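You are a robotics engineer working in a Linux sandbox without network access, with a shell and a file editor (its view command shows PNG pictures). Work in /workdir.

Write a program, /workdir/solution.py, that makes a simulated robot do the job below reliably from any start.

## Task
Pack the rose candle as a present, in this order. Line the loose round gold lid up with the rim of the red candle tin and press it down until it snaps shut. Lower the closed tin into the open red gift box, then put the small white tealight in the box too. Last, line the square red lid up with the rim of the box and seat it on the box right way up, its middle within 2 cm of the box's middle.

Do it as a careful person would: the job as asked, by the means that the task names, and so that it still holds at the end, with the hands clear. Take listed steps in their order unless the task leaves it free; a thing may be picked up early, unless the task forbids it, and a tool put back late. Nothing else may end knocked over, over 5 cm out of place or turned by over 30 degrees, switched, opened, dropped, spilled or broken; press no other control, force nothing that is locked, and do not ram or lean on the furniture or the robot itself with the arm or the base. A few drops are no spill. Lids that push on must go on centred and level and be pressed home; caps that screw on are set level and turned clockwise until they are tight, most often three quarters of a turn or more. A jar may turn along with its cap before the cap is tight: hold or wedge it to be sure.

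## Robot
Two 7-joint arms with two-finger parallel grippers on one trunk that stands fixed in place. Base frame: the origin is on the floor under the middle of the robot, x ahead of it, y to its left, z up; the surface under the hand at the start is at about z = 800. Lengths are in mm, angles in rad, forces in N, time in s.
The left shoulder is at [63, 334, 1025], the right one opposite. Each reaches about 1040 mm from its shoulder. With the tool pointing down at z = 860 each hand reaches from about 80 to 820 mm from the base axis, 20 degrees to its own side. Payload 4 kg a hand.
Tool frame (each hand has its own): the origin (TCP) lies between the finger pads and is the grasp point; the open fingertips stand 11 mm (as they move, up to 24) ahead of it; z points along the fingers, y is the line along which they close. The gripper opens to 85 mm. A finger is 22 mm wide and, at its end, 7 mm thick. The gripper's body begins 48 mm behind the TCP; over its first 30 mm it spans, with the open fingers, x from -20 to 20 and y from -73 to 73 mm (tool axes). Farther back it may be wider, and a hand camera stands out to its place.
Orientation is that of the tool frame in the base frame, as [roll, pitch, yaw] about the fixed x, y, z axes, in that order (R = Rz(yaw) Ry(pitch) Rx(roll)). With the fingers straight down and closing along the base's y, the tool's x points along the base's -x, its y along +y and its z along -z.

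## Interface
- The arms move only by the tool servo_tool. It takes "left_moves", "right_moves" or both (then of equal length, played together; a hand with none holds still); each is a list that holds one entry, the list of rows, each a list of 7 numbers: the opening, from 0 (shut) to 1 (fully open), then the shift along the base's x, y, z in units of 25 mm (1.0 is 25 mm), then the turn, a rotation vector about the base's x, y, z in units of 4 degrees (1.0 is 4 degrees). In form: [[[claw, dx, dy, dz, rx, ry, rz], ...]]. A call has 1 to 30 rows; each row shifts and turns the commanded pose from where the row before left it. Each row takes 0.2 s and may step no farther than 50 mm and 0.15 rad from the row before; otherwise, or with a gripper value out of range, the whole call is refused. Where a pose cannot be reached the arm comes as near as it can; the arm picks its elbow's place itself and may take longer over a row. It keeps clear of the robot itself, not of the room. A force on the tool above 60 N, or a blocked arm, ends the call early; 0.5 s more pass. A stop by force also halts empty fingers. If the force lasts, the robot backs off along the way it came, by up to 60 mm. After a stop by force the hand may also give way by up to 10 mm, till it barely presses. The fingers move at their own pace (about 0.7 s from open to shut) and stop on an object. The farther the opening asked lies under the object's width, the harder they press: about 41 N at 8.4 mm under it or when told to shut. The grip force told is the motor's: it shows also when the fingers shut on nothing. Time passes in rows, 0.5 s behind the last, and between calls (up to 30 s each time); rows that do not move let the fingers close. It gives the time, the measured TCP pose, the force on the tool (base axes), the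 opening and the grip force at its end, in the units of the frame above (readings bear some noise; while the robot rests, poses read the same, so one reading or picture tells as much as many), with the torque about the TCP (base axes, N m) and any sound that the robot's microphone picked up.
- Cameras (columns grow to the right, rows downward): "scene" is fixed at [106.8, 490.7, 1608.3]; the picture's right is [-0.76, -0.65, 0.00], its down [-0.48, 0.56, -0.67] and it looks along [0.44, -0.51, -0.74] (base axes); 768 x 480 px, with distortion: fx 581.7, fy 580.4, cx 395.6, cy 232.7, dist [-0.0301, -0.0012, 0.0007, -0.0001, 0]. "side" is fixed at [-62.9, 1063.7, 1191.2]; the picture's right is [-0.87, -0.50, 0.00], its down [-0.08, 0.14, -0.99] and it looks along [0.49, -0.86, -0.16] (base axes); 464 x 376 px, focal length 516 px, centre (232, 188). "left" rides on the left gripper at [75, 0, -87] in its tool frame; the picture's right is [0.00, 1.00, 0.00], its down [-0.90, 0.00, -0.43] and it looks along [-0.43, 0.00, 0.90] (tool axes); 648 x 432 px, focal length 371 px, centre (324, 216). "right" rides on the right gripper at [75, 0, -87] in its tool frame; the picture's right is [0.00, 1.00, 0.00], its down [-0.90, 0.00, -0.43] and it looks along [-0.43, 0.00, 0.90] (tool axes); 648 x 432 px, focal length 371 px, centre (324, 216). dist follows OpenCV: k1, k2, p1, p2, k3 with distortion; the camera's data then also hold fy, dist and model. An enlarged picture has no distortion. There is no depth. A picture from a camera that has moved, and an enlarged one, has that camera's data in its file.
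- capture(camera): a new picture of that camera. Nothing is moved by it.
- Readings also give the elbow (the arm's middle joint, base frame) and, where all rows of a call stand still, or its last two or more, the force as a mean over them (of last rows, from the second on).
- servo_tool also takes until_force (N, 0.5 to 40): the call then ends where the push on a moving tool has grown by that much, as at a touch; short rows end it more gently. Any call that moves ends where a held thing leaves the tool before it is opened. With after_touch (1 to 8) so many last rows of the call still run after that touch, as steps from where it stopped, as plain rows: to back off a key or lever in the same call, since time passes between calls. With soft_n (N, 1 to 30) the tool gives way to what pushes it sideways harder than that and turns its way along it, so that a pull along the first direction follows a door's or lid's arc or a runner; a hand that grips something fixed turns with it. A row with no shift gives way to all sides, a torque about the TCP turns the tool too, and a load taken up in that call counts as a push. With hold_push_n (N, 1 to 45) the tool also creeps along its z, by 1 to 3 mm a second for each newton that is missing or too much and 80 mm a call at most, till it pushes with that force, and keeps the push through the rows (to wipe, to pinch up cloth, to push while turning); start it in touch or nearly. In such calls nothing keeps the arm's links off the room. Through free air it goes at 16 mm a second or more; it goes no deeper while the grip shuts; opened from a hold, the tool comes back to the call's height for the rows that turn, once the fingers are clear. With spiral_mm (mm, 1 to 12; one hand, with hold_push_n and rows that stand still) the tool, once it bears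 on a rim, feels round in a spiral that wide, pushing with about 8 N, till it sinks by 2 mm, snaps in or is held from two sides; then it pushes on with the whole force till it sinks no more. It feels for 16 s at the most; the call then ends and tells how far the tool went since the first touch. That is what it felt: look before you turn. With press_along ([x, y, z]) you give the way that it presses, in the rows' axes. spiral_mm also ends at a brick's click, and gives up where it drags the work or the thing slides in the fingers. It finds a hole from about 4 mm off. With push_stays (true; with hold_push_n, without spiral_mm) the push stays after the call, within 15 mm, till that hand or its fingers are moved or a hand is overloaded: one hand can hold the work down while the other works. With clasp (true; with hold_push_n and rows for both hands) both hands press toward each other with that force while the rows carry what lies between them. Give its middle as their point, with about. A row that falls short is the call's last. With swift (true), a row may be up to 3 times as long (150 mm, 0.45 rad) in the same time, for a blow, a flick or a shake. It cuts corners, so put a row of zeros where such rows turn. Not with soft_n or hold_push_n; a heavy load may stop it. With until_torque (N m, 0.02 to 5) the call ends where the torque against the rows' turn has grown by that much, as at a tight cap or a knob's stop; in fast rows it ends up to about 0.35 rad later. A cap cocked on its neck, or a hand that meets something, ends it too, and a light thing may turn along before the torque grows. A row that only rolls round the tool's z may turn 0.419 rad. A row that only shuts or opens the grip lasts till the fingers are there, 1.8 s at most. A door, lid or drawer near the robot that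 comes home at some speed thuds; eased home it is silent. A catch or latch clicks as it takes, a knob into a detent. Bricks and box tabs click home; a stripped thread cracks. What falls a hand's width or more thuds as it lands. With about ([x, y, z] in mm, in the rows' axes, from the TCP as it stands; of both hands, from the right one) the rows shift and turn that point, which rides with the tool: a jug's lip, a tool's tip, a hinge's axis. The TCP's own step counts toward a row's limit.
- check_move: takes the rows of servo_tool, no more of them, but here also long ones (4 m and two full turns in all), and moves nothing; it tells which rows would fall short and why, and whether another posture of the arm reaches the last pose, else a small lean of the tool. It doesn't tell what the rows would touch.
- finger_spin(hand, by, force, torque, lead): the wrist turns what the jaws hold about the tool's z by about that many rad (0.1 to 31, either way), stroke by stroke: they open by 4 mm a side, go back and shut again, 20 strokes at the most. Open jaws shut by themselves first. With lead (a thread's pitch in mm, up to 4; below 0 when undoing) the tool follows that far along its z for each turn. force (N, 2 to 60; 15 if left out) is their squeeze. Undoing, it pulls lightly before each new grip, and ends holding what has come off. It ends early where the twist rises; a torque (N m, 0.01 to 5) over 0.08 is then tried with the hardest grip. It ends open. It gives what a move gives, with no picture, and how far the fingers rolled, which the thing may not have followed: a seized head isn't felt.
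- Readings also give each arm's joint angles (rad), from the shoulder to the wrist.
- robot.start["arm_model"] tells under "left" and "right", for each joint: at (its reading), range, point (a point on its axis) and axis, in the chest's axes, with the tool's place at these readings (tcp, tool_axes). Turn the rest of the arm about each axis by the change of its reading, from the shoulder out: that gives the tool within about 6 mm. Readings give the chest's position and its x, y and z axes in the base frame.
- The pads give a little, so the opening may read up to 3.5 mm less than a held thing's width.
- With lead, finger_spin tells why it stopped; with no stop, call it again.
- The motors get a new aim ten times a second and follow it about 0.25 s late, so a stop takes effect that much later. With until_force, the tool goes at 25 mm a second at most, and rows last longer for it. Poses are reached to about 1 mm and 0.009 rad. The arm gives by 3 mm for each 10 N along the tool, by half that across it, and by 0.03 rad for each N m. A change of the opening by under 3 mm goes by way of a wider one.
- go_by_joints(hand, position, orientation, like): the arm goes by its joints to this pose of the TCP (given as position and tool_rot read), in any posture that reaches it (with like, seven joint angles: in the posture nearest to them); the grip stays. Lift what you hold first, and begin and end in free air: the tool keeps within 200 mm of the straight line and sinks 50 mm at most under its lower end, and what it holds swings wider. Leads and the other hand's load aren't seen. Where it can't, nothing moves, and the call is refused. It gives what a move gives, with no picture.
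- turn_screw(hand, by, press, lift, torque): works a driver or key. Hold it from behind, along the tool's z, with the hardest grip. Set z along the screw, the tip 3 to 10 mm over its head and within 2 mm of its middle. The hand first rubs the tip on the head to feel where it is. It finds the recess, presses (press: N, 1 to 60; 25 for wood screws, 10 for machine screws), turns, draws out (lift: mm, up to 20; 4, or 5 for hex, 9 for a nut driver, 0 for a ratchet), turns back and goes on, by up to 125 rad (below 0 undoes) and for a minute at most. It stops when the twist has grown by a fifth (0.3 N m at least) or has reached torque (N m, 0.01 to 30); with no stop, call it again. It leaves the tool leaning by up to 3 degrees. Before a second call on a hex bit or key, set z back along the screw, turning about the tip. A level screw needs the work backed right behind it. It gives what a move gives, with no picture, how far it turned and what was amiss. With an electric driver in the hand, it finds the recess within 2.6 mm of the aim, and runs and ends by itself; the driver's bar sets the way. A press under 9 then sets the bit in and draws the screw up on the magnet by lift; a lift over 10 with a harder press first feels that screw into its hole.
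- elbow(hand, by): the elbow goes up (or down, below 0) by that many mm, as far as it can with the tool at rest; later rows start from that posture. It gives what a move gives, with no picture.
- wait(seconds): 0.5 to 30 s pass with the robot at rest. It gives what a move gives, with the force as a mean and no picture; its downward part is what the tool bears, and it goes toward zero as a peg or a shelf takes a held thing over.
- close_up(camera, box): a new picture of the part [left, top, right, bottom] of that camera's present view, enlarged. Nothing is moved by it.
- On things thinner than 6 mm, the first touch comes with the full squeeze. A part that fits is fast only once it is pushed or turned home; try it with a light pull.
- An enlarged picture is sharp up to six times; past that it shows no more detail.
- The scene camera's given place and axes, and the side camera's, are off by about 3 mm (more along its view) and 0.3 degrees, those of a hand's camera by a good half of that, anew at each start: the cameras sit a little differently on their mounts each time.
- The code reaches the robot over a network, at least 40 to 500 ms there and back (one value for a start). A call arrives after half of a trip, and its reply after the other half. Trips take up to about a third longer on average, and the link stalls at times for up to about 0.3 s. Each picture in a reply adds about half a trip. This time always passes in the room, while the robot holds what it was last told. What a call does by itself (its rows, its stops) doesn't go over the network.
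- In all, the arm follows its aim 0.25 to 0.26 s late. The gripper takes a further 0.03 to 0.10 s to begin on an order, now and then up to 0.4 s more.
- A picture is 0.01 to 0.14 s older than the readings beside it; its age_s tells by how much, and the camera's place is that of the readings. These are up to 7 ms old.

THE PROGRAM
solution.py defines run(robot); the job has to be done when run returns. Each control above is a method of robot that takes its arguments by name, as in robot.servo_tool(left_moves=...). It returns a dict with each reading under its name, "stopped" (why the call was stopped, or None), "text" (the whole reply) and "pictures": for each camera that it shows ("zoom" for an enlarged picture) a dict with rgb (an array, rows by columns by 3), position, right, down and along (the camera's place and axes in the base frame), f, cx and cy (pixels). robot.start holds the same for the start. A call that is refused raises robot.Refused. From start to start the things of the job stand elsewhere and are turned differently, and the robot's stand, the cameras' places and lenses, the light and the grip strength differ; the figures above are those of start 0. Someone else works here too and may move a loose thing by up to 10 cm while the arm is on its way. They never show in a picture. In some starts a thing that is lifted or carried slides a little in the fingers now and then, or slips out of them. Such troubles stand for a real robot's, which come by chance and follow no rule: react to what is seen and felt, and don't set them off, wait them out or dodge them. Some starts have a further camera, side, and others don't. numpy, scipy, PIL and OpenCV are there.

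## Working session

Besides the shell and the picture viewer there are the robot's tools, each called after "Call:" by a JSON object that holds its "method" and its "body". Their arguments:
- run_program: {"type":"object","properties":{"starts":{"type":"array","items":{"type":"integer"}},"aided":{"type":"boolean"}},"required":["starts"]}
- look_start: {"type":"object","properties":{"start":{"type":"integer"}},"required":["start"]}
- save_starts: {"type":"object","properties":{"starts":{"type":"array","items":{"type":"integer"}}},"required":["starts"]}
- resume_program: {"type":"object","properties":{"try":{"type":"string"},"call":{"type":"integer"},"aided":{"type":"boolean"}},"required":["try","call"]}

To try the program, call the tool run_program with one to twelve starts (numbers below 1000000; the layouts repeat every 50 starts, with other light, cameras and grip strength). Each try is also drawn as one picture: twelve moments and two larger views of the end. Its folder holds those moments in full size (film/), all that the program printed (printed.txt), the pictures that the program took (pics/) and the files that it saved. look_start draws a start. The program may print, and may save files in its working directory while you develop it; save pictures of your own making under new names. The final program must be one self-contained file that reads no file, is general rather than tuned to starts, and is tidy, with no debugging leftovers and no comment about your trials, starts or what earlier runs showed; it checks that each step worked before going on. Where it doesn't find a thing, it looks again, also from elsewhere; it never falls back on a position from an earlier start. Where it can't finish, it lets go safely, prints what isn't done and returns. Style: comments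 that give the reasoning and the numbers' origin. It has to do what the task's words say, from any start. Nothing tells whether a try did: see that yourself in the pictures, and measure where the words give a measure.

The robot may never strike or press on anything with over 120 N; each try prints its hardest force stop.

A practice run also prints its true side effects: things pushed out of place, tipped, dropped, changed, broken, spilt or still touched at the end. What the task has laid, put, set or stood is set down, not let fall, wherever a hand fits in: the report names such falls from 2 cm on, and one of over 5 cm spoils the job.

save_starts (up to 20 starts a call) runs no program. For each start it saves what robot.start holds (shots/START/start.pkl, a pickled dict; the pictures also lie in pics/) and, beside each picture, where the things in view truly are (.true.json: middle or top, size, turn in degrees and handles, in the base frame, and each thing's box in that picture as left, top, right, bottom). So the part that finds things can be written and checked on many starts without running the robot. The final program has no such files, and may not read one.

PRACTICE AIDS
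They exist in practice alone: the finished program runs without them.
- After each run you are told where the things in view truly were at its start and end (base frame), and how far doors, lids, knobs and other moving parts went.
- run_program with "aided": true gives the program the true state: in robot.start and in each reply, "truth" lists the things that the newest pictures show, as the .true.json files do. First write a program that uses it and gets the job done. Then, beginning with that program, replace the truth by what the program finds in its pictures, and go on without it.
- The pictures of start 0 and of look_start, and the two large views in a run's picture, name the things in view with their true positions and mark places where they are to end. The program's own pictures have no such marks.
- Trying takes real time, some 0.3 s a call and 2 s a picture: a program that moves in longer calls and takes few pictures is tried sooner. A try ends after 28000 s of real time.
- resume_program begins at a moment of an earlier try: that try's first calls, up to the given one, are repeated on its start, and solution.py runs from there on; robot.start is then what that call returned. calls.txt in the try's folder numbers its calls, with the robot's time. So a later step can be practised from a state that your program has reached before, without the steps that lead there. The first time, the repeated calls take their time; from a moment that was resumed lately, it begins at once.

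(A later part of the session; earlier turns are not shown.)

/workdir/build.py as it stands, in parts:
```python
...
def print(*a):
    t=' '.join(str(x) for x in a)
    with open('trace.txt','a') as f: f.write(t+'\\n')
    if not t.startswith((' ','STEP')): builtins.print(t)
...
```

```bash
cd /workdir; cat src/e_job.py
```

```text
from d_truth import *  #DEV


# ------------------------------------------------------------------- the job

@dataclass(frozen=True)
class Grasp:
    width: float          # of the part that is gripped
    tips: float           # height of the fingertips' lowest corner over the thing's foot
    middle: float         # height at which the pads' middle line crosses the thing's axis
    play: float           # how much wider the fingers come down
    aside: float = 0.0    # how far it sits toward the lower corner of pads that lean


GRASPS = {
    "gold lid": Grasp(70.0, 0.6, 7.0, 15.0, 4.0),    # thin: as deep as the table lets the fingers
    "closed tin": Grasp(70.0, 33.0, 43.5, 15.0),     # by its lid, which keeps the hand high in the box
    "tealight": Grasp(38.0, 2.5, 10.0, 18.0),
    "box lid": Grasp(18.0, 32.5, 41.0, 22.0),        # across the knot of the bow
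}
BOW_TWIST = 8.0           # the bow stands this many degrees off the lid's sides
LEANS = (10, 17, 24, 0, -10, -17, -24)
LID_DEPTH = {"gold lid": 6.5, "box lid": 26.5}       # how far each sinks over its rim when it is on


def grasp_load(kind, lean):
    """How a thing will sit in the hand if it is taken at this lean."""
    grasp = GRASPS[kind]
    sin, cos = abs(np.sin(np.radians(lean))), np.cos(np.radians(lean))
    aside = grasp.aside * np.sign(lean)
    from_tips = (grasp.middle - grasp.tips - (11 - abs(aside)) * sin) / cos       # a finger is 22 mm wide
    load = Load(kind, np.zeros(3), lean, BOW_TWIST, grasp.width)
    return replace(load, foot=(aside, 0, fingertip(grasp.width) - from_tips) - load.axes[:, 2] * grasp.middle)


def headings(arm, first, step):
    """first + k * step, over all the headings that this arm's wrist can take."""
    every = first % step + step * np.arange(-480 // step, 480 // step)
    return every[abs(every * SIGN[arm.side] - 180) < 235]


class Job:
    def __init__(self, robot):
        self.robot = robot
        self.world = World()
        self.arms = [Arm(robot, side, self.world) for side in SIGN]
        self.arms[0].other, self.arms[1].other = self.arms[::-1]
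        self.eyes = Eyes(robot, self.world, self.arms)

    # ---- where to stand

    def nearest(self, arm, poses, cost, what):
        """The pose of least cost, with a little added for turning the wrist."""
        cost = cost + abs(poses[:, 3] - arm.pose[3]) / 1500
        if not np.isfinite(cost).any():
            raise Setback(f"the {arm.side} hand has no room to {what}")
        return poses[np.argmin(cost)]

    def park(self, arm):
        """Take a hand back in front of its own shoulder, clear of the table."""
        poses = np.array([[290, 520 * SIGN[arm.side], 1120, h, 0] for h in headings(arm, 0, 15)], float)
        if np.linalg.norm(arm.pose[:3] - poses[0, :3]) > 20:
            arm.travel(self.nearest(arm, poses, arm.risk(poses, arm.opening), "rest"))

    def view(self, arm, thing, attitudes, offsets, beside=None):
        """The best pose to look at a thing from, with its top at one of these places in the tool frame."""
        poses = np.array([[*(thing.top - attitude([0, 0, 0, *a]) @ offset), *a]
                          for a in attitudes for offset in offsets])
        beside = arm.other.pose[None] if beside is None else beside
        cost = arm.risk(poses, arm.opening, lifts=(-10, 0), load=arm.load, beside=beside)
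        mount = self.eyes.mount[arm.side]
        free = free_view(mount, arm.opening, arm.load)
        rim = thing.outline(thing.shape.height, thing.shape.half + 5, 24)
        others = [t for t in self.world.things.values() if t.kind != thing.kind]
        for i in np.flatnonzero(np.isfinite(cost)):
            camera = mount.moved(poses[i, :3], attitude(poses[i]))
            seen = sample(free, camera.project(rim)) * ~hidden(rim, camera.place, others)
            cost[i] += 2 * (1 - seen.mean()) + np.linalg.norm(poses[i, :3] - thing.top) / 250
        return self.nearest(arm, poses, cost, f"look at the {thing.kind}")

    def look_from_above(self, arm, kind, pose):
        """Bring the hand over a thing, turned as in this pose, and find it from there."""
        offsets = itertools.product((-20, 0, 20, 40, 60), (0, -45, 45, -90, 90), (60, 85, 110, 140, 180))
        arm.travel(self.view(arm, self.world[kind], [pose[3:]], list(offsets)))
        return self.eyes.find(arm, kind)

    def survey(self):
        """Look over the whole table, each hand from two places on its side."""
        for arm in self.arms:
            for y in (330, 120) if arm.side == "left" else (-100, -260):
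                poses = np.array([[340, y, 1170, h, 15] for h in headings(arm, 0, 10)], float)
                cost = arm.risk(poses, 85) + abs(wrap(poses[:, 3])) / 60
                arm.travel(self.nearest(arm, poses, cost, "look over the table"))
                self.eyes.scan(arm)
            self.park(arm)

    # ---- where to take a thing and where to put it

    def picks(self, arm, load):
        """Poses in which the thing can be taken, and how tight each is."""
        thing = self.world[load.kind]
        turns = headings(arm, thing.yaw + BOW_TWIST, 180) if thing.shape.square else headings(arm, 0, 10)
        poses = np.array([load.pose_at(thing.foot, h) for h in turns])
        return poses, np.maximum(arm.risk(poses, load.width + GRASPS[load.kind].play, (0, 25, 70), skip=[load.kind]),
                                 arm.risk(poses, load.width, skip=[load.kind]))

    def places(self, arm, load):
        """Poses in which a load ends where the job wants it, and how tight each is."""
        if load.kind == "gold lid":
            poses = [load.pose_at(self.world["tin"].top - UP * 6.5, h) for h in headings(arm, 0, 10)]
            lifts, opening = (0, 25, 60), 85
        elif load.kind == "closed tin":
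            # The fingers' links only fit in along a diagonal of the box. They are widest 48 mm up the
            # hand, so the tin goes off the middle by as much as centres them.
            box = self.world["box"]
            off = 48 * np.sin(np.radians(load.lean)) + np.array([0, -2.5, 2.5])
            poses = [load.pose_at(box.foot + UP * BOX_FLOOR + ahead(h) * d, h)
                     for h in headings(arm, box.yaw + 45, 90) for d in off]
            lifts, opening = (0, 15, 40, 110), load.width + 5
        elif load.kind == "tealight":
            # No hand gets down to the floor beside the tin, so the tealight is set on the tin's flat lid.
            poses = [load.pose_at(self.world["closed tin"].top, h) for h in headings(arm, self.world["box"].yaw, 15)]
            lifts, opening = (0, 25, 60), load.width + 12
        else:
            box = self.world["box"]
            poses = [load.pose_at(box.top - UP * 26.5, h) for h in headings(arm, box.yaw + load.twist, 90)]
            lifts, opening = (0, 50), 40
        poses = np.array(poses)
        return poses, arm.risk(poses, opening, lifts, skip=["tin", "closed tin", load.kind])

    def spots(self, arm, load):
        """Poses that stand a load on a free part of the table, best near at hand and in reach of both arms."""
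        things = [t for t in self.world.things.values() if t.kind != load.kind]
        size = SHAPES[load.kind].half * (1.42 if SHAPES[load.kind].square else 1)
        ys = [t.foot[1] for t in self.world.things.values()] + [arm.pose[1]]
        feet = np.array([(x, y, TABLE) for x in np.arange(self.world.wall - 400 + size, self.world.wall - 120, 25)
                         for y in np.arange(min(ys), min(max(ys), 350), 25)])      # the table is 420 mm deep
        room = np.min([t.distance(feet * (1, 1, 0) + UP * (t.foot[2] + 5)) for t in things], 0) - size
        room[[any(np.linalg.norm(t.foot - foot) < t.shape.half for t in things) for foot in feet]] = 0
        here = arm.frame[0] if arm.load else self.world[load.kind].foot
        cost = np.exp(-room / 20) + np.linalg.norm(feet - here, axis=1) / 1000 + np.hypot(feet[:, 0] - 450, feet[:, 1]) / 600
        best = [i for i in np.argsort(cost)[:6] if room[i] > 10]
        poses = np.array([load.pose_at(feet[i], h) for i in best for h in headings(arm, 0, 20)]).reshape(-1, 5)
        risk = arm.risk(poses, load.width + GRASPS[load.kind].play, (0, 40), skip=[load.kind])
        return poses, risk + np.repeat(cost[best], len(headings(arm, 0, 20)))

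    def plan(self, kind, targets):
        """The hand, the lean and the heading that leave most room both in taking and in putting."""
        best = (np.inf,)
        for arm, lean in itertools.product(self.arms, LEANS):
            load = grasp_load(kind, lean)
            picks, pick_risk = self.picks(arm, load)
            if not np.isfinite(pick_risk).any():
                continue
            places, place_risk = targets(arm, load)
            cost = (pick_risk[:, None] + place_risk + abs(picks[:, 3:4] - places[:, 3]) / 900
                    + abs(picks[:, 3:4] - arm.pose[3]) / 3000 + (lean / 55) ** 2
                    + max(0, -SIGN[arm.side] * picks[0, 1]) / 400)
            i, j = np.unravel_index(np.argmin(cost), cost.shape)
            if cost[i, j] < best[0]:
                best = cost[i, j], arm, load, picks[i], places[j]
        if len(best) == 1:
            raise NoRoom(f"neither hand has room to move the {kind}")
        print('  plan', kind, best[1].side, round(best[0], 2), best[3].round(), best[4].round())  #DEV
        return best[1:]

    # ---- taking and letting go

    def approach(self, kind, targets):
        """Come over a thing with the planned hand; plan anew if it turns out to lie elsewhere."""
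        for _ in range(4):
            arm, load, pick, place = self.plan(kind, targets)
            planned = self.world[kind]
            self.park(arm.other)
            arm.grip(85)
            thing = self.look_from_above(arm, kind, pick)
            if np.linalg.norm(thing.foot - planned.foot) < 8 and (
                    not thing.shape.square or abs(wrap(thing.yaw - planned.yaw, 180)) < 8):
                heading = pick[3] + wrap(thing.yaw - planned.yaw, 180) * thing.shape.square
                return arm, load, load.pose_at(thing.foot, heading), place
        raise Setback(f"the {kind} does not stay in one place")

    def take(self, arm, load, pick):
        kind = load.kind
        thing = self.world[kind]
        arm.grip(load.width + GRASPS[kind].play)
        arm.travel(raised(pick, thing.shape.height - GRASPS[kind].tips + 14 + 22 * (kind == "box lid")))
        if arm.sink_to(pick[2], force=4.0) and arm.frame[0][2] > pick[2] + 2:
            arm.shift(UP * 40)
            raise Setback(f"the fingers met something on the way down to the {kind}")
        arm.trim()
        arm.grip(0)
        if abs(arm.opening - load.width) > 4:
            found = arm.opening
            arm.grip(load.width + GRASPS[kind].play)
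            arm.shift(UP * 40)
            raise Setback(f"the fingers shut to {found:.0f} mm, which is not the {kind}'s width")
        # The fingers have centred it between them; along them it sits where it was seen.
        place, axes = arm.frame
        arm.load = replace(load, foot=(thing.foot - place) @ axes * (1, 0, 1), width=arm.opening)
        del self.world.things[kind]
        arm.shift(UP * 25)

    def let_go(self, arm, play, rise):
        load = arm.load
        thing = Thing(load.kind, arm.load_foot, arm.pose[3] - load.twist)
        arm.load = None
        arm.grip(load.width + play)
        arm.shift(UP * rise, step=15.0)
        return thing

    def aim_at(self, arm, target, place, watcher=None):
        """Carry the load to its target and look at both; gives the pose that puts it in place."""
        for _ in range(4):
            planned = self.world[target]
            if watcher:
                arm.travel(raised(place, 26.5 + 22))
                thing = self.eyes.find(watcher, target)
            else:
                thing = self.look_from_above(arm, target, place)
            poses, risk = self.places(arm, arm.load)
            place = self.nearest(arm, poses, risk + abs(poses[:, 3] - arm.pose[3]) / 300, f"put the {arm.load.kind}")
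            if np.linalg.norm(thing.foot - planned.foot) < 15 and abs(place[3] - arm.pose[3]) < 25:
                return place
        raise Setback(f"the {target} does not stay in one place")

    def hook_on(self, arm, place, toward, reach, tilt, offset):
        """Put a held lid on its rim, to end at the pose place.

        Both lids fit closer than the hand can aim. So the lid comes down tilted with its low side
        beyond the rim, is drawn back till that side bears on the rim and has centred it, and is
        levelled about that side. toward points to the low side, which is reach from the lid's middle.
        """
        kind, depth = arm.load.kind, LID_DEPTH[arm.load.kind]
        level = attitude(place)
        rim = place[:3] + level @ arm.load.foot + UP * depth
        hinge = np.cross(UP, toward)
        drop = reach * np.sin(np.radians(tilt))
        low_side = arm.load.foot + reach * toward @ level       # in the tool frame

        def frames(start, end, n):
            """From one (low side's place, tilt) to another."""
            tilts = [turn(hinge, t) @ level for t in np.linspace(start[1], end[1], n + 1)[1:]]
            return [(p - axes @ low_side, axes) for p, axes in zip(np.linspace(start[0], end[0], n + 1)[1:], tilts)]

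        arm.travel(raised(place, depth + 18))
        above = rim + toward * (reach + offset) + UP * 4
        arm.play(frames((rim + toward * reach + UP * 18, 0), (above, tilt), 4))
        arm.trim()
        met = arm.touch(4 + drop + 3, force=1.5)
        low = arm.frame[0] + arm.frame[1] @ low_side
        print('  hook: met', met, 'low side under rim', round(rim[2] - low[2], 1), 'of', round(drop, 1))  #DEV
        if not met or rim[2] - low[2] < 0.3 * drop:
            raise Setback(f"the {kind} did not meet the rim where it should")
        low += UP * 0.8
        drawn = low - toward * (offset + 3)
        arm.play(frames((low, tilt), (low, tilt), 1) + frames((low, tilt), (drawn, tilt), 5))
        arm.play(frames((drawn, tilt), (drawn - toward * 2.5, 0), 6), until_force=6.0)
        arm.play([(arm.aim[0], level)])
        arm.touch(arm.load_foot[2] - (rim[2] - depth) + 5, force=4.0)
        sunk = rim[2] - arm.load_foot[2]
        print('  hook: sunk', round(sunk, 1), 'moved', (arm.load_foot - rim).round(1))  #DEV
        if abs(sunk - depth) > 4.5:
            raise Setback(f"the {kind} went {sunk:.0f} mm over the rim instead of {depth:.0f}")

    def set_down(self, arm, place, clear):
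        """Lower the load from clear above its place till it stands."""
        arm.travel(raised(place, clear))
        met = arm.sink_to(place[2] - 8)
        short = arm.frame[0][2] - place[2]
        print('  set down: met', met, 'short', round(short, 1))  #DEV
        if not met or short > 5:
            arm.shift(UP * (clear - short))
            raise Setback(f"the {arm.load.kind} did not come to stand where it should")

    def set_aside(self, arm):
        """Stand what a hand holds on a free part of the table."""
        kind = arm.load.kind
        place = self.nearest(arm, *self.spots(arm, arm.load), f"put the {kind} down")
        arm.travel(raised(place, 25))
        arm.sink_to(place[2] - 15)
        self.world.things[kind] = self.let_go(arm, GRASPS[kind].play, 45)

    def fetch(self, kind):
        """Come over a thing, ready to take it to its place.

        One that lies on something else, or that no single grip brings to its place, is first stood on
        a free part of the table.
        """
        if abs(self.world[kind].foot[2] - TABLE) < 4:
            try:
                return self.approach(kind, self.places)
            except NoRoom:
                pass
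        arm, load, pick, _ = self.approach(kind, self.spots)
        self.take(arm, load, pick)
        self.set_aside(arm)
        return self.approach(kind, self.places)

    # ---- the steps

    def put_lid_on_tin(self):
        arm, load, pick, place = self.fetch("gold lid")
        self.take(arm, load, pick)
        place = self.aim_at(arm, "tin", place)
        self.hook_on(arm, place, -ahead(place[3]) * (1 if place[4] >= 0 else -1), 35.0, 9.0, 5.5)
        lid = self.let_go(arm, 15, 30)
        self.world.things.pop("tin")
        self.world.things["closed tin"] = Thing("closed tin", np.array([*lid.foot[:2], TABLE]))

    def close_tin(self):
        if "closed tin" not in self.world.things:
            self.put_lid_on_tin()
        arm, _, pose, _ = self.approach("closed tin", lambda arm, load: self.picks(arm, load))
        tin = self.world["closed tin"]
        arm.grip(0)
        corner = np.array([11 * np.sign(round(pose[4])), 0, fingertip(0)])
        arm.travel(np.array([*(tin.top + UP * 15 - attitude(pose) @ corner), *pose[3:]]))
        arm.trim()
        arm.touch(20)
        before = (arm.frame[0] + arm.frame[1] @ corner)[2]
        arm.heard = ""
        arm.press(40)
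        print('  press: top', round(before, 1), 'heard', arm.heard)  #DEV
        if "snap" not in arm.heard:
            raise Setback("the lid did not snap")

    def inside(self, kind):
        box, thing = self.world["box"], self.world[kind]
        return abs((thing.foot - box.foot) @ turn(UP, box.yaw))[:2].max() < box.shape.half - 10

    def put_tin_in_box(self):
        if self.inside("closed tin"):
            return
        arm, load, pick, place = self.fetch("closed tin")
        self.take(arm, load, pick)
        place = self.aim_at(arm, "box", place)
        self.set_down(arm, place, 94 + 16)
        self.world.things["closed tin"] = self.let_go(arm, 6, 75)

    def put_tealight_in_box(self):
        if self.inside("tealight"):
            return
        arm, load, pick, place = self.fetch("tealight")
        self.take(arm, load, pick)
        place = self.aim_at(arm, "box", place)
        self.set_down(arm, place, 45 + 16)
        self.world.things["tealight"] = self.let_go(arm, 12, 70)

    def put_lid_on_box(self):
        arm, load, pick, place = self.fetch("box lid")
        watcher = arm.other
        attitudes = itertools.product(headings(watcher, 0, 20), (15, 30, 45, -15, -30))
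        offsets = [(75 - 0.27 * d, y, d - 87) for d in (300, 380, 460, 560) for y in (-0.3 * d, 0, 0.3 * d)]
        watcher.travel(self.view(watcher, self.world["box"], attitudes, offsets, np.array([arm.pose, place, raised(place, 50)])))
        self.take(arm, load, pick)
        place = self.aim_at(arm, "box", place, watcher)
        yaw = place[3] - arm.load.twist
        toward = min((ahead(yaw + 45 + 90 * k) for k in range(4)), key=lambda d: d[0])
        self.hook_on(arm, place, toward, 98.0, 6.0, 7.0)
        self.world.things["box lid"] = self.let_go(arm, 22, 40)
        self.eyes.find(watcher, "box lid")

    def free_hands(self):
        """After a setback: lift clear, put down what is held, and draw both hands back."""
        for arm in sorted(self.arms, key=lambda a: a.pose[2]):
            if arm.pose[2] < TABLE + 165:
                arm.shift(UP * min(45, TABLE + 165 - arm.pose[2]))
            if arm.load:
                self.park(arm.other)
                self.set_aside(arm)
        for arm in self.arms:
            self.park(arm)
            arm.grip(85)

    def run(self):
        steps = [self.close_tin, self.put_tin_in_box, self.put_tealight_in_box, self.put_lid_on_box]
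        fresh = False
        for _ in range(8):
            try:
                if not fresh:
                    if self.world.things and _: self.free_hands()
                    self.survey()
                while steps:
                    print("STEP", steps[0].__name__)
                    steps[0]()
                    steps.pop(0)
                for arm in self.arms:
                    self.park(arm)
                print("DONE")
                return
            except Setback as setback:
                print("SETBACK", setback)
        print("GAVE UP")


def run(robot):
    Job(robot).run()
```

```bash
cd /workdir; ls runs; cat mont.py truth.py; cat > looks.py <<'E'
import pickle,glob,numpy as np
def load(run):
    return [pickle.load(open(f,'rb')) for f in sorted(glob.glob(f'runs/{run}/look_*.pkl'))]
def runs():
    return sorted(set(f.split('/')[1] for f in glob.glob('runs/*/look_00.pkl')))
E
python3 -c "
import looks,cv2,numpy as np
print(looks.runs())
L=looks.load('011_start3') if '011_start3' in looks.runs() else looks.load(looks.runs()[3])
for i,l in enumerate(L): print(i,l['why'],l['side'],l['frame'][0].round(),l['opening'],l['load'] and l['load']['kind'])
print(L[0]['picture'].keys()); print(L[0]['truth'])
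ims=[l['picture']['rgb'][...,::-1] for l in L]
while len(ims)%3: ims.append(ims[0]*0)
M=np.vstack([np.hstack(ims[i:i+3]) for i in range(0,len(ims),3)])
cv2.imwrite('/tmp/m.png',M)
"
```

```text
002_start0
003_start0
004_start0
005_start0
006_start0
007_start4
008_start4
009_start0
009_start4
009_start9
010_start0
010_start4
010_start9
011_start0
011_start1
011_start10
011_start2
011_start3
011_start5
011_start6
011_start7
011_start8
011_start9
012_start10
012_start11
012_start12
012_start13
012_start14
012_start15
012_start16
012_start17
012_start18
012_start19
012_start5
012_start8
import sys
from PIL import Image, ImageDraw
def mont(files,out,cols=3,w=648,h=432,label=True):
    rows=(len(files)+cols-1)//cols
    W=Image.new('RGB',(w*cols,h*rows))
    for i,f in enumerate(files):
        im=Image.open(f).convert('RGB'); s=min(w/im.width,h/im.height); im=im.resize((int(im.width*s),int(im.height*s)),Image.LANCZOS)
        if label: ImageDraw.Draw(im).text((3,3),'/'.join(f.split('/')[-3:]).replace('/pics',''),fill=(0,255,255))
        W.paste(im,((i%cols)*w,(i//cols)*h))
    W.save(out)
if __name__=='__main__':
    import os
    mont(sys.argv[2:],sys.argv[1],cols=int(os.environ.get('C',3)),w=int(os.environ.get('W',648)),h=int(os.environ.get('H',432)))
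import json,glob,pickle
import numpy as np
REL={'vanilla tin candle':(510,130,823),'sage tin candle':(550,330,823),'tin lid':(440,230,805)}
def truth(s):
    s%=50
    T={}; off=None
    for f in sorted(glob.glob(f'shots/{s}/pics/*.true.json')):
        for t in json.load(open(f))['things']:
            if t['name']=='tin lid' and t['centre'][2]>820: continue
            T.setdefault(t['name'],t)
            if t['name'] in REL: off=np.array(t['centre'])-REL[t['name']]
    if off is None: off=np.array([0,100,0.]) if s==17 else None
    for n,p in REL.items(): T.setdefault(n,dict(name=n,centre=list(off+p),yaw=-90))
    T['off']=off
    return T
['009_start0', '009_start4', '009_start9', '010_start0', '010_start4', '010_start9', '011_start0', '011_start1', '011_start10', '011_start2', '011_start3', '011_start5', '011_start6', '011_start7', '011_start8', '011_start9', '012_start10', '012_start11', '012_start12', '012_start13', '012_start14', '012_start15', '012_start16', '012_start17', '012_start18', '012_start19', '012_start5', '012_start8']
0 scan left [ 340.  330. 1170.] 85.1 None
1 scan left [ 340.  118. 1167.] 85.1 None
2 scan right [ 341. -101. 1170.] 85.2 None
3 scan right [ 339. -260. 1170.] 85.2 None
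4 find gold lid left [440. 217. 871.] 85.1 None
5 find tin left [578. 223. 909.] 69.4 gold lid
6 find closed tin left [637. 154. 908.] 85.0 None
7 find closed tin left [630. 153. 906.] 85.3 None
8 find box left [580. -96. 955.] 70.9 closed tin
9 find tealight left [486.  39. 876.] 85.2 None
10 find box left [ 557. -104.  948.] 38.2 tealight
11 find box lid right [ 621. -287.  908.] 85.2 None
12 find box left [ 362.  128. 1126.] 50.7 None
13 find box lid left [ 362.  128. 1126.] 50.7 None
dict_keys(['position', 'right', 'down', 'along', 'f', 'cx', 'cy', 'age_s', 'rgb'])
[{'name': 'rose tin candle', 'centre': [640.0, 158.0, 823.0], 'size': [66.0, 66.0, 46.0], 'yaw': 48.0, 'tilt': 0, 'foot_top_z': [800.0, 846.0]}, {'name': 'gift box', 'centre': [596.0, -103.0, 848.0], 'size': [131.0, 131.0, 97.0], 'yaw': 32.0, 'tilt': 0, 'foot_top_z': [800.0, 897.0]}, {'name': 'tealight', 'centre': [497.0, 52.0, 808.0], 'size': [38.0, 38.0, 17.0], 'yaw': -4.0, 'tilt': 0, 'foot_top_z': [800.0, 817.0]}, {'name': 'box lid', 'centre': [626.0, -323.0, 826.0], 'size': [139.0, 139.0, 52.0], 'yaw': -91.0, 'tilt': 0, 'foot_top_z': [800.0, 852.0]}, {'name': 'tin lid', 'centre': [550.0, 330.0, 844.0], 'size': [72.0, 70.0, 11.0], 'yaw': -90.0, 'tilt': 0, 'foot_top_z': [838.0, 849.0]}, {'name': 'tin lid', 'centre': [440.0, 230.0, 805.0], 'size': [72.0, 70.0, 11.0], 'yaw': -90.0, 'tilt': 0, 'foot_top_z': [800.0, 811.0]}, {'name': 'sage tin candle', 'centre': [550.0, 330.0, 823.0], 'size': [66.0, 66.0, 46.0], 'yaw': -90.0, 'tilt': 0, 'foot_top_z': [800.0, 846.0]}, {'name': 'taper candle', 'centre': [469.0, 490.0, 809.0], 'size': [21.0, 21.0, 199.0], 'yaw': 5.0, 'tilt': 91, 'foot_top_z': [796.0, 823.0]}, {'name': 'jar candle', 'centre': [678.0, 210.0, 1405.0], 'size': [80.0, 80.0, 90.0], 'yaw': -90.0, 'tilt':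 0, 'foot_top_z': [1360.0, 1450.0]}, {'name': 'pillar candle', 'centre': [678.0, 390.0, 1419.0], 'size': [68.0, 68.0, 119.0], 'yaw': -90.0, 'tilt': 0, 'foot_top_z': [1360.0, 1479.0]}, {'name': 'vanilla tin candle', 'centre': [510.0, 130.0, 823.0], 'size': [66.0, 66.0, 46.0], 'yaw': -90.0, 'tilt': 0, 'foot_top_z': [800.0, 846.0]}, {'name': 'glass storage jar', 'centre': [678.0, 30.0, 1442.0], 'size': [100.0, 100.0, 164.0], 'yaw': -90.0, 'tilt': 0, 'foot_top_z': [1360.0, 1524.0]}, {'name': 'taper candle', 'centre': [529.0, 490.0, 809.0], 'size': [21.0, 21.0, 199.0], 'yaw': 5.0, 'tilt': 91, 'foot_top_z': [796.0, 823.0]}]
```

View /tmp/m.png

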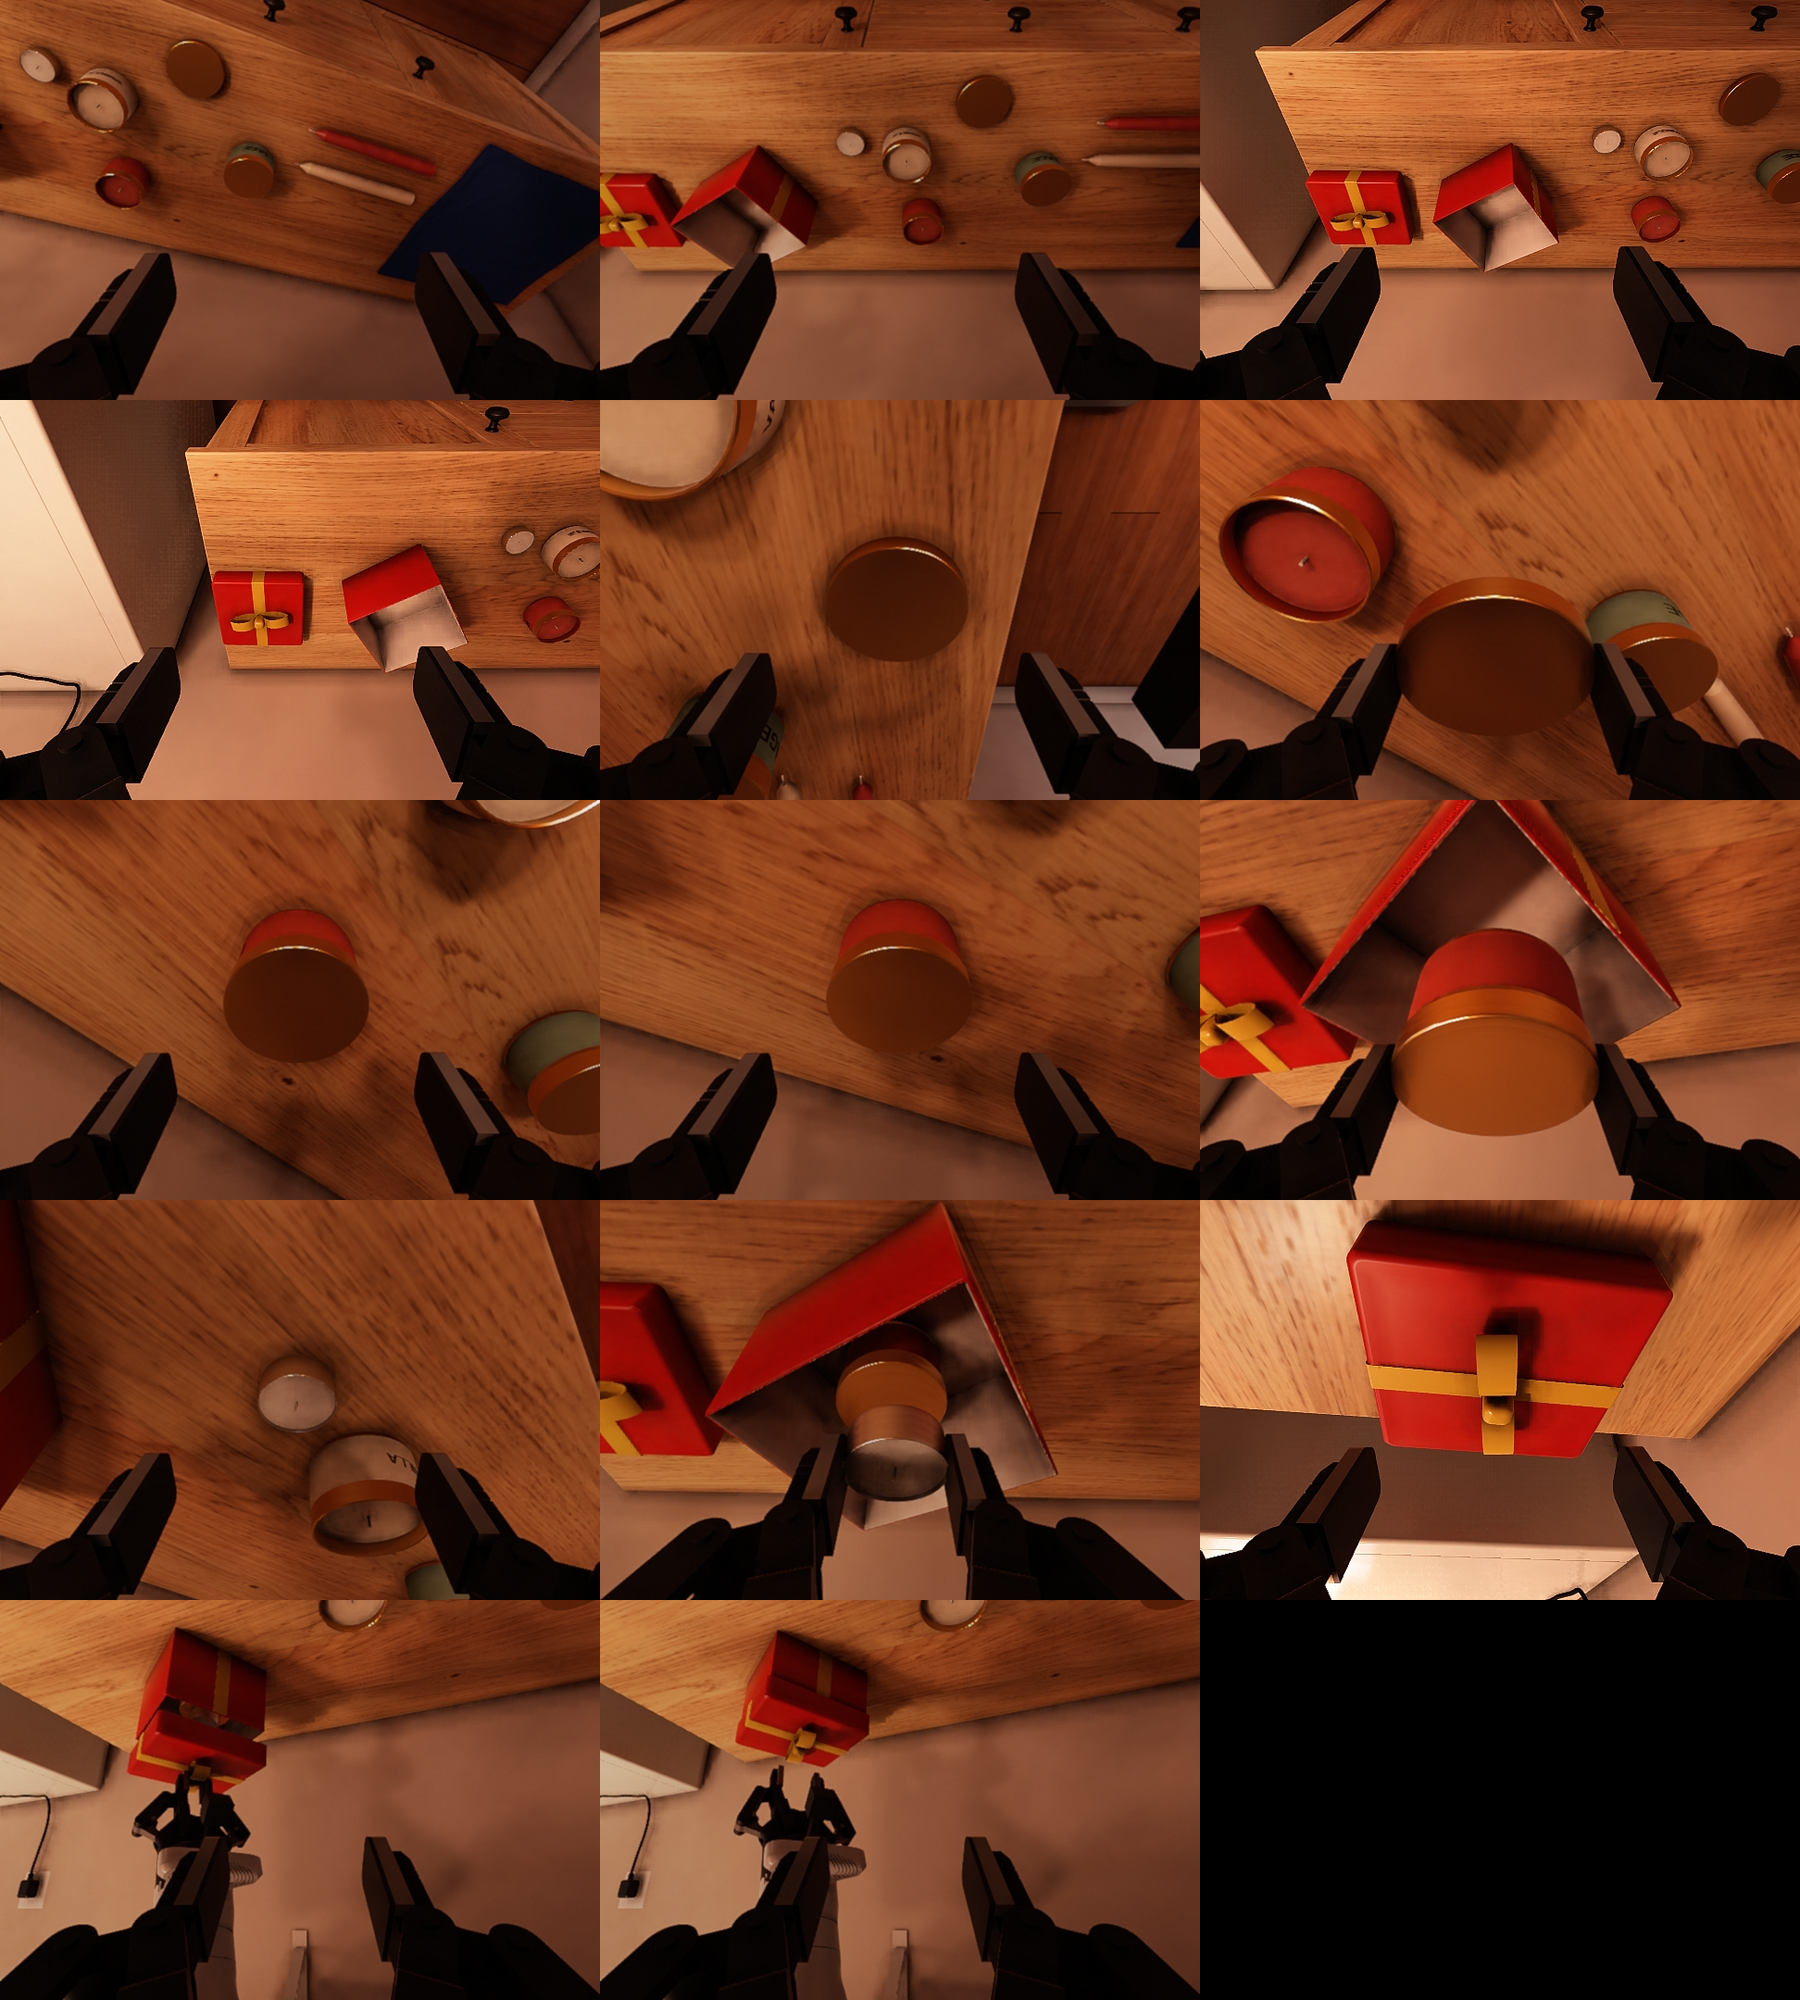

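```bash
cd /workdir; python3 -c "
import looks,cv2,numpy as np
R=[r for r in looks.runs() if r[:3] in('011','012','010')]
seen=set(); ims=[]
for r in R:
    s=r.split('start')[1]
    if s in seen: continue
    seen.add(s)
    L=looks.load(r); im=L[1]['picture']['rgb'][:300,:,::-1].copy()
    cv2.putText(im,r,(3,15),0,0.5,(255,255,0),1); ims.append(im)
print(len(ims))
while len(ims)%3: ims.append(ims[0]*0)
M=np.vstack([np.hstack(ims[i:i+3]) for i in range(0,len(ims),3)])
cv2.imwrite('/tmp/m.png',M)
"
```

```text
20
```

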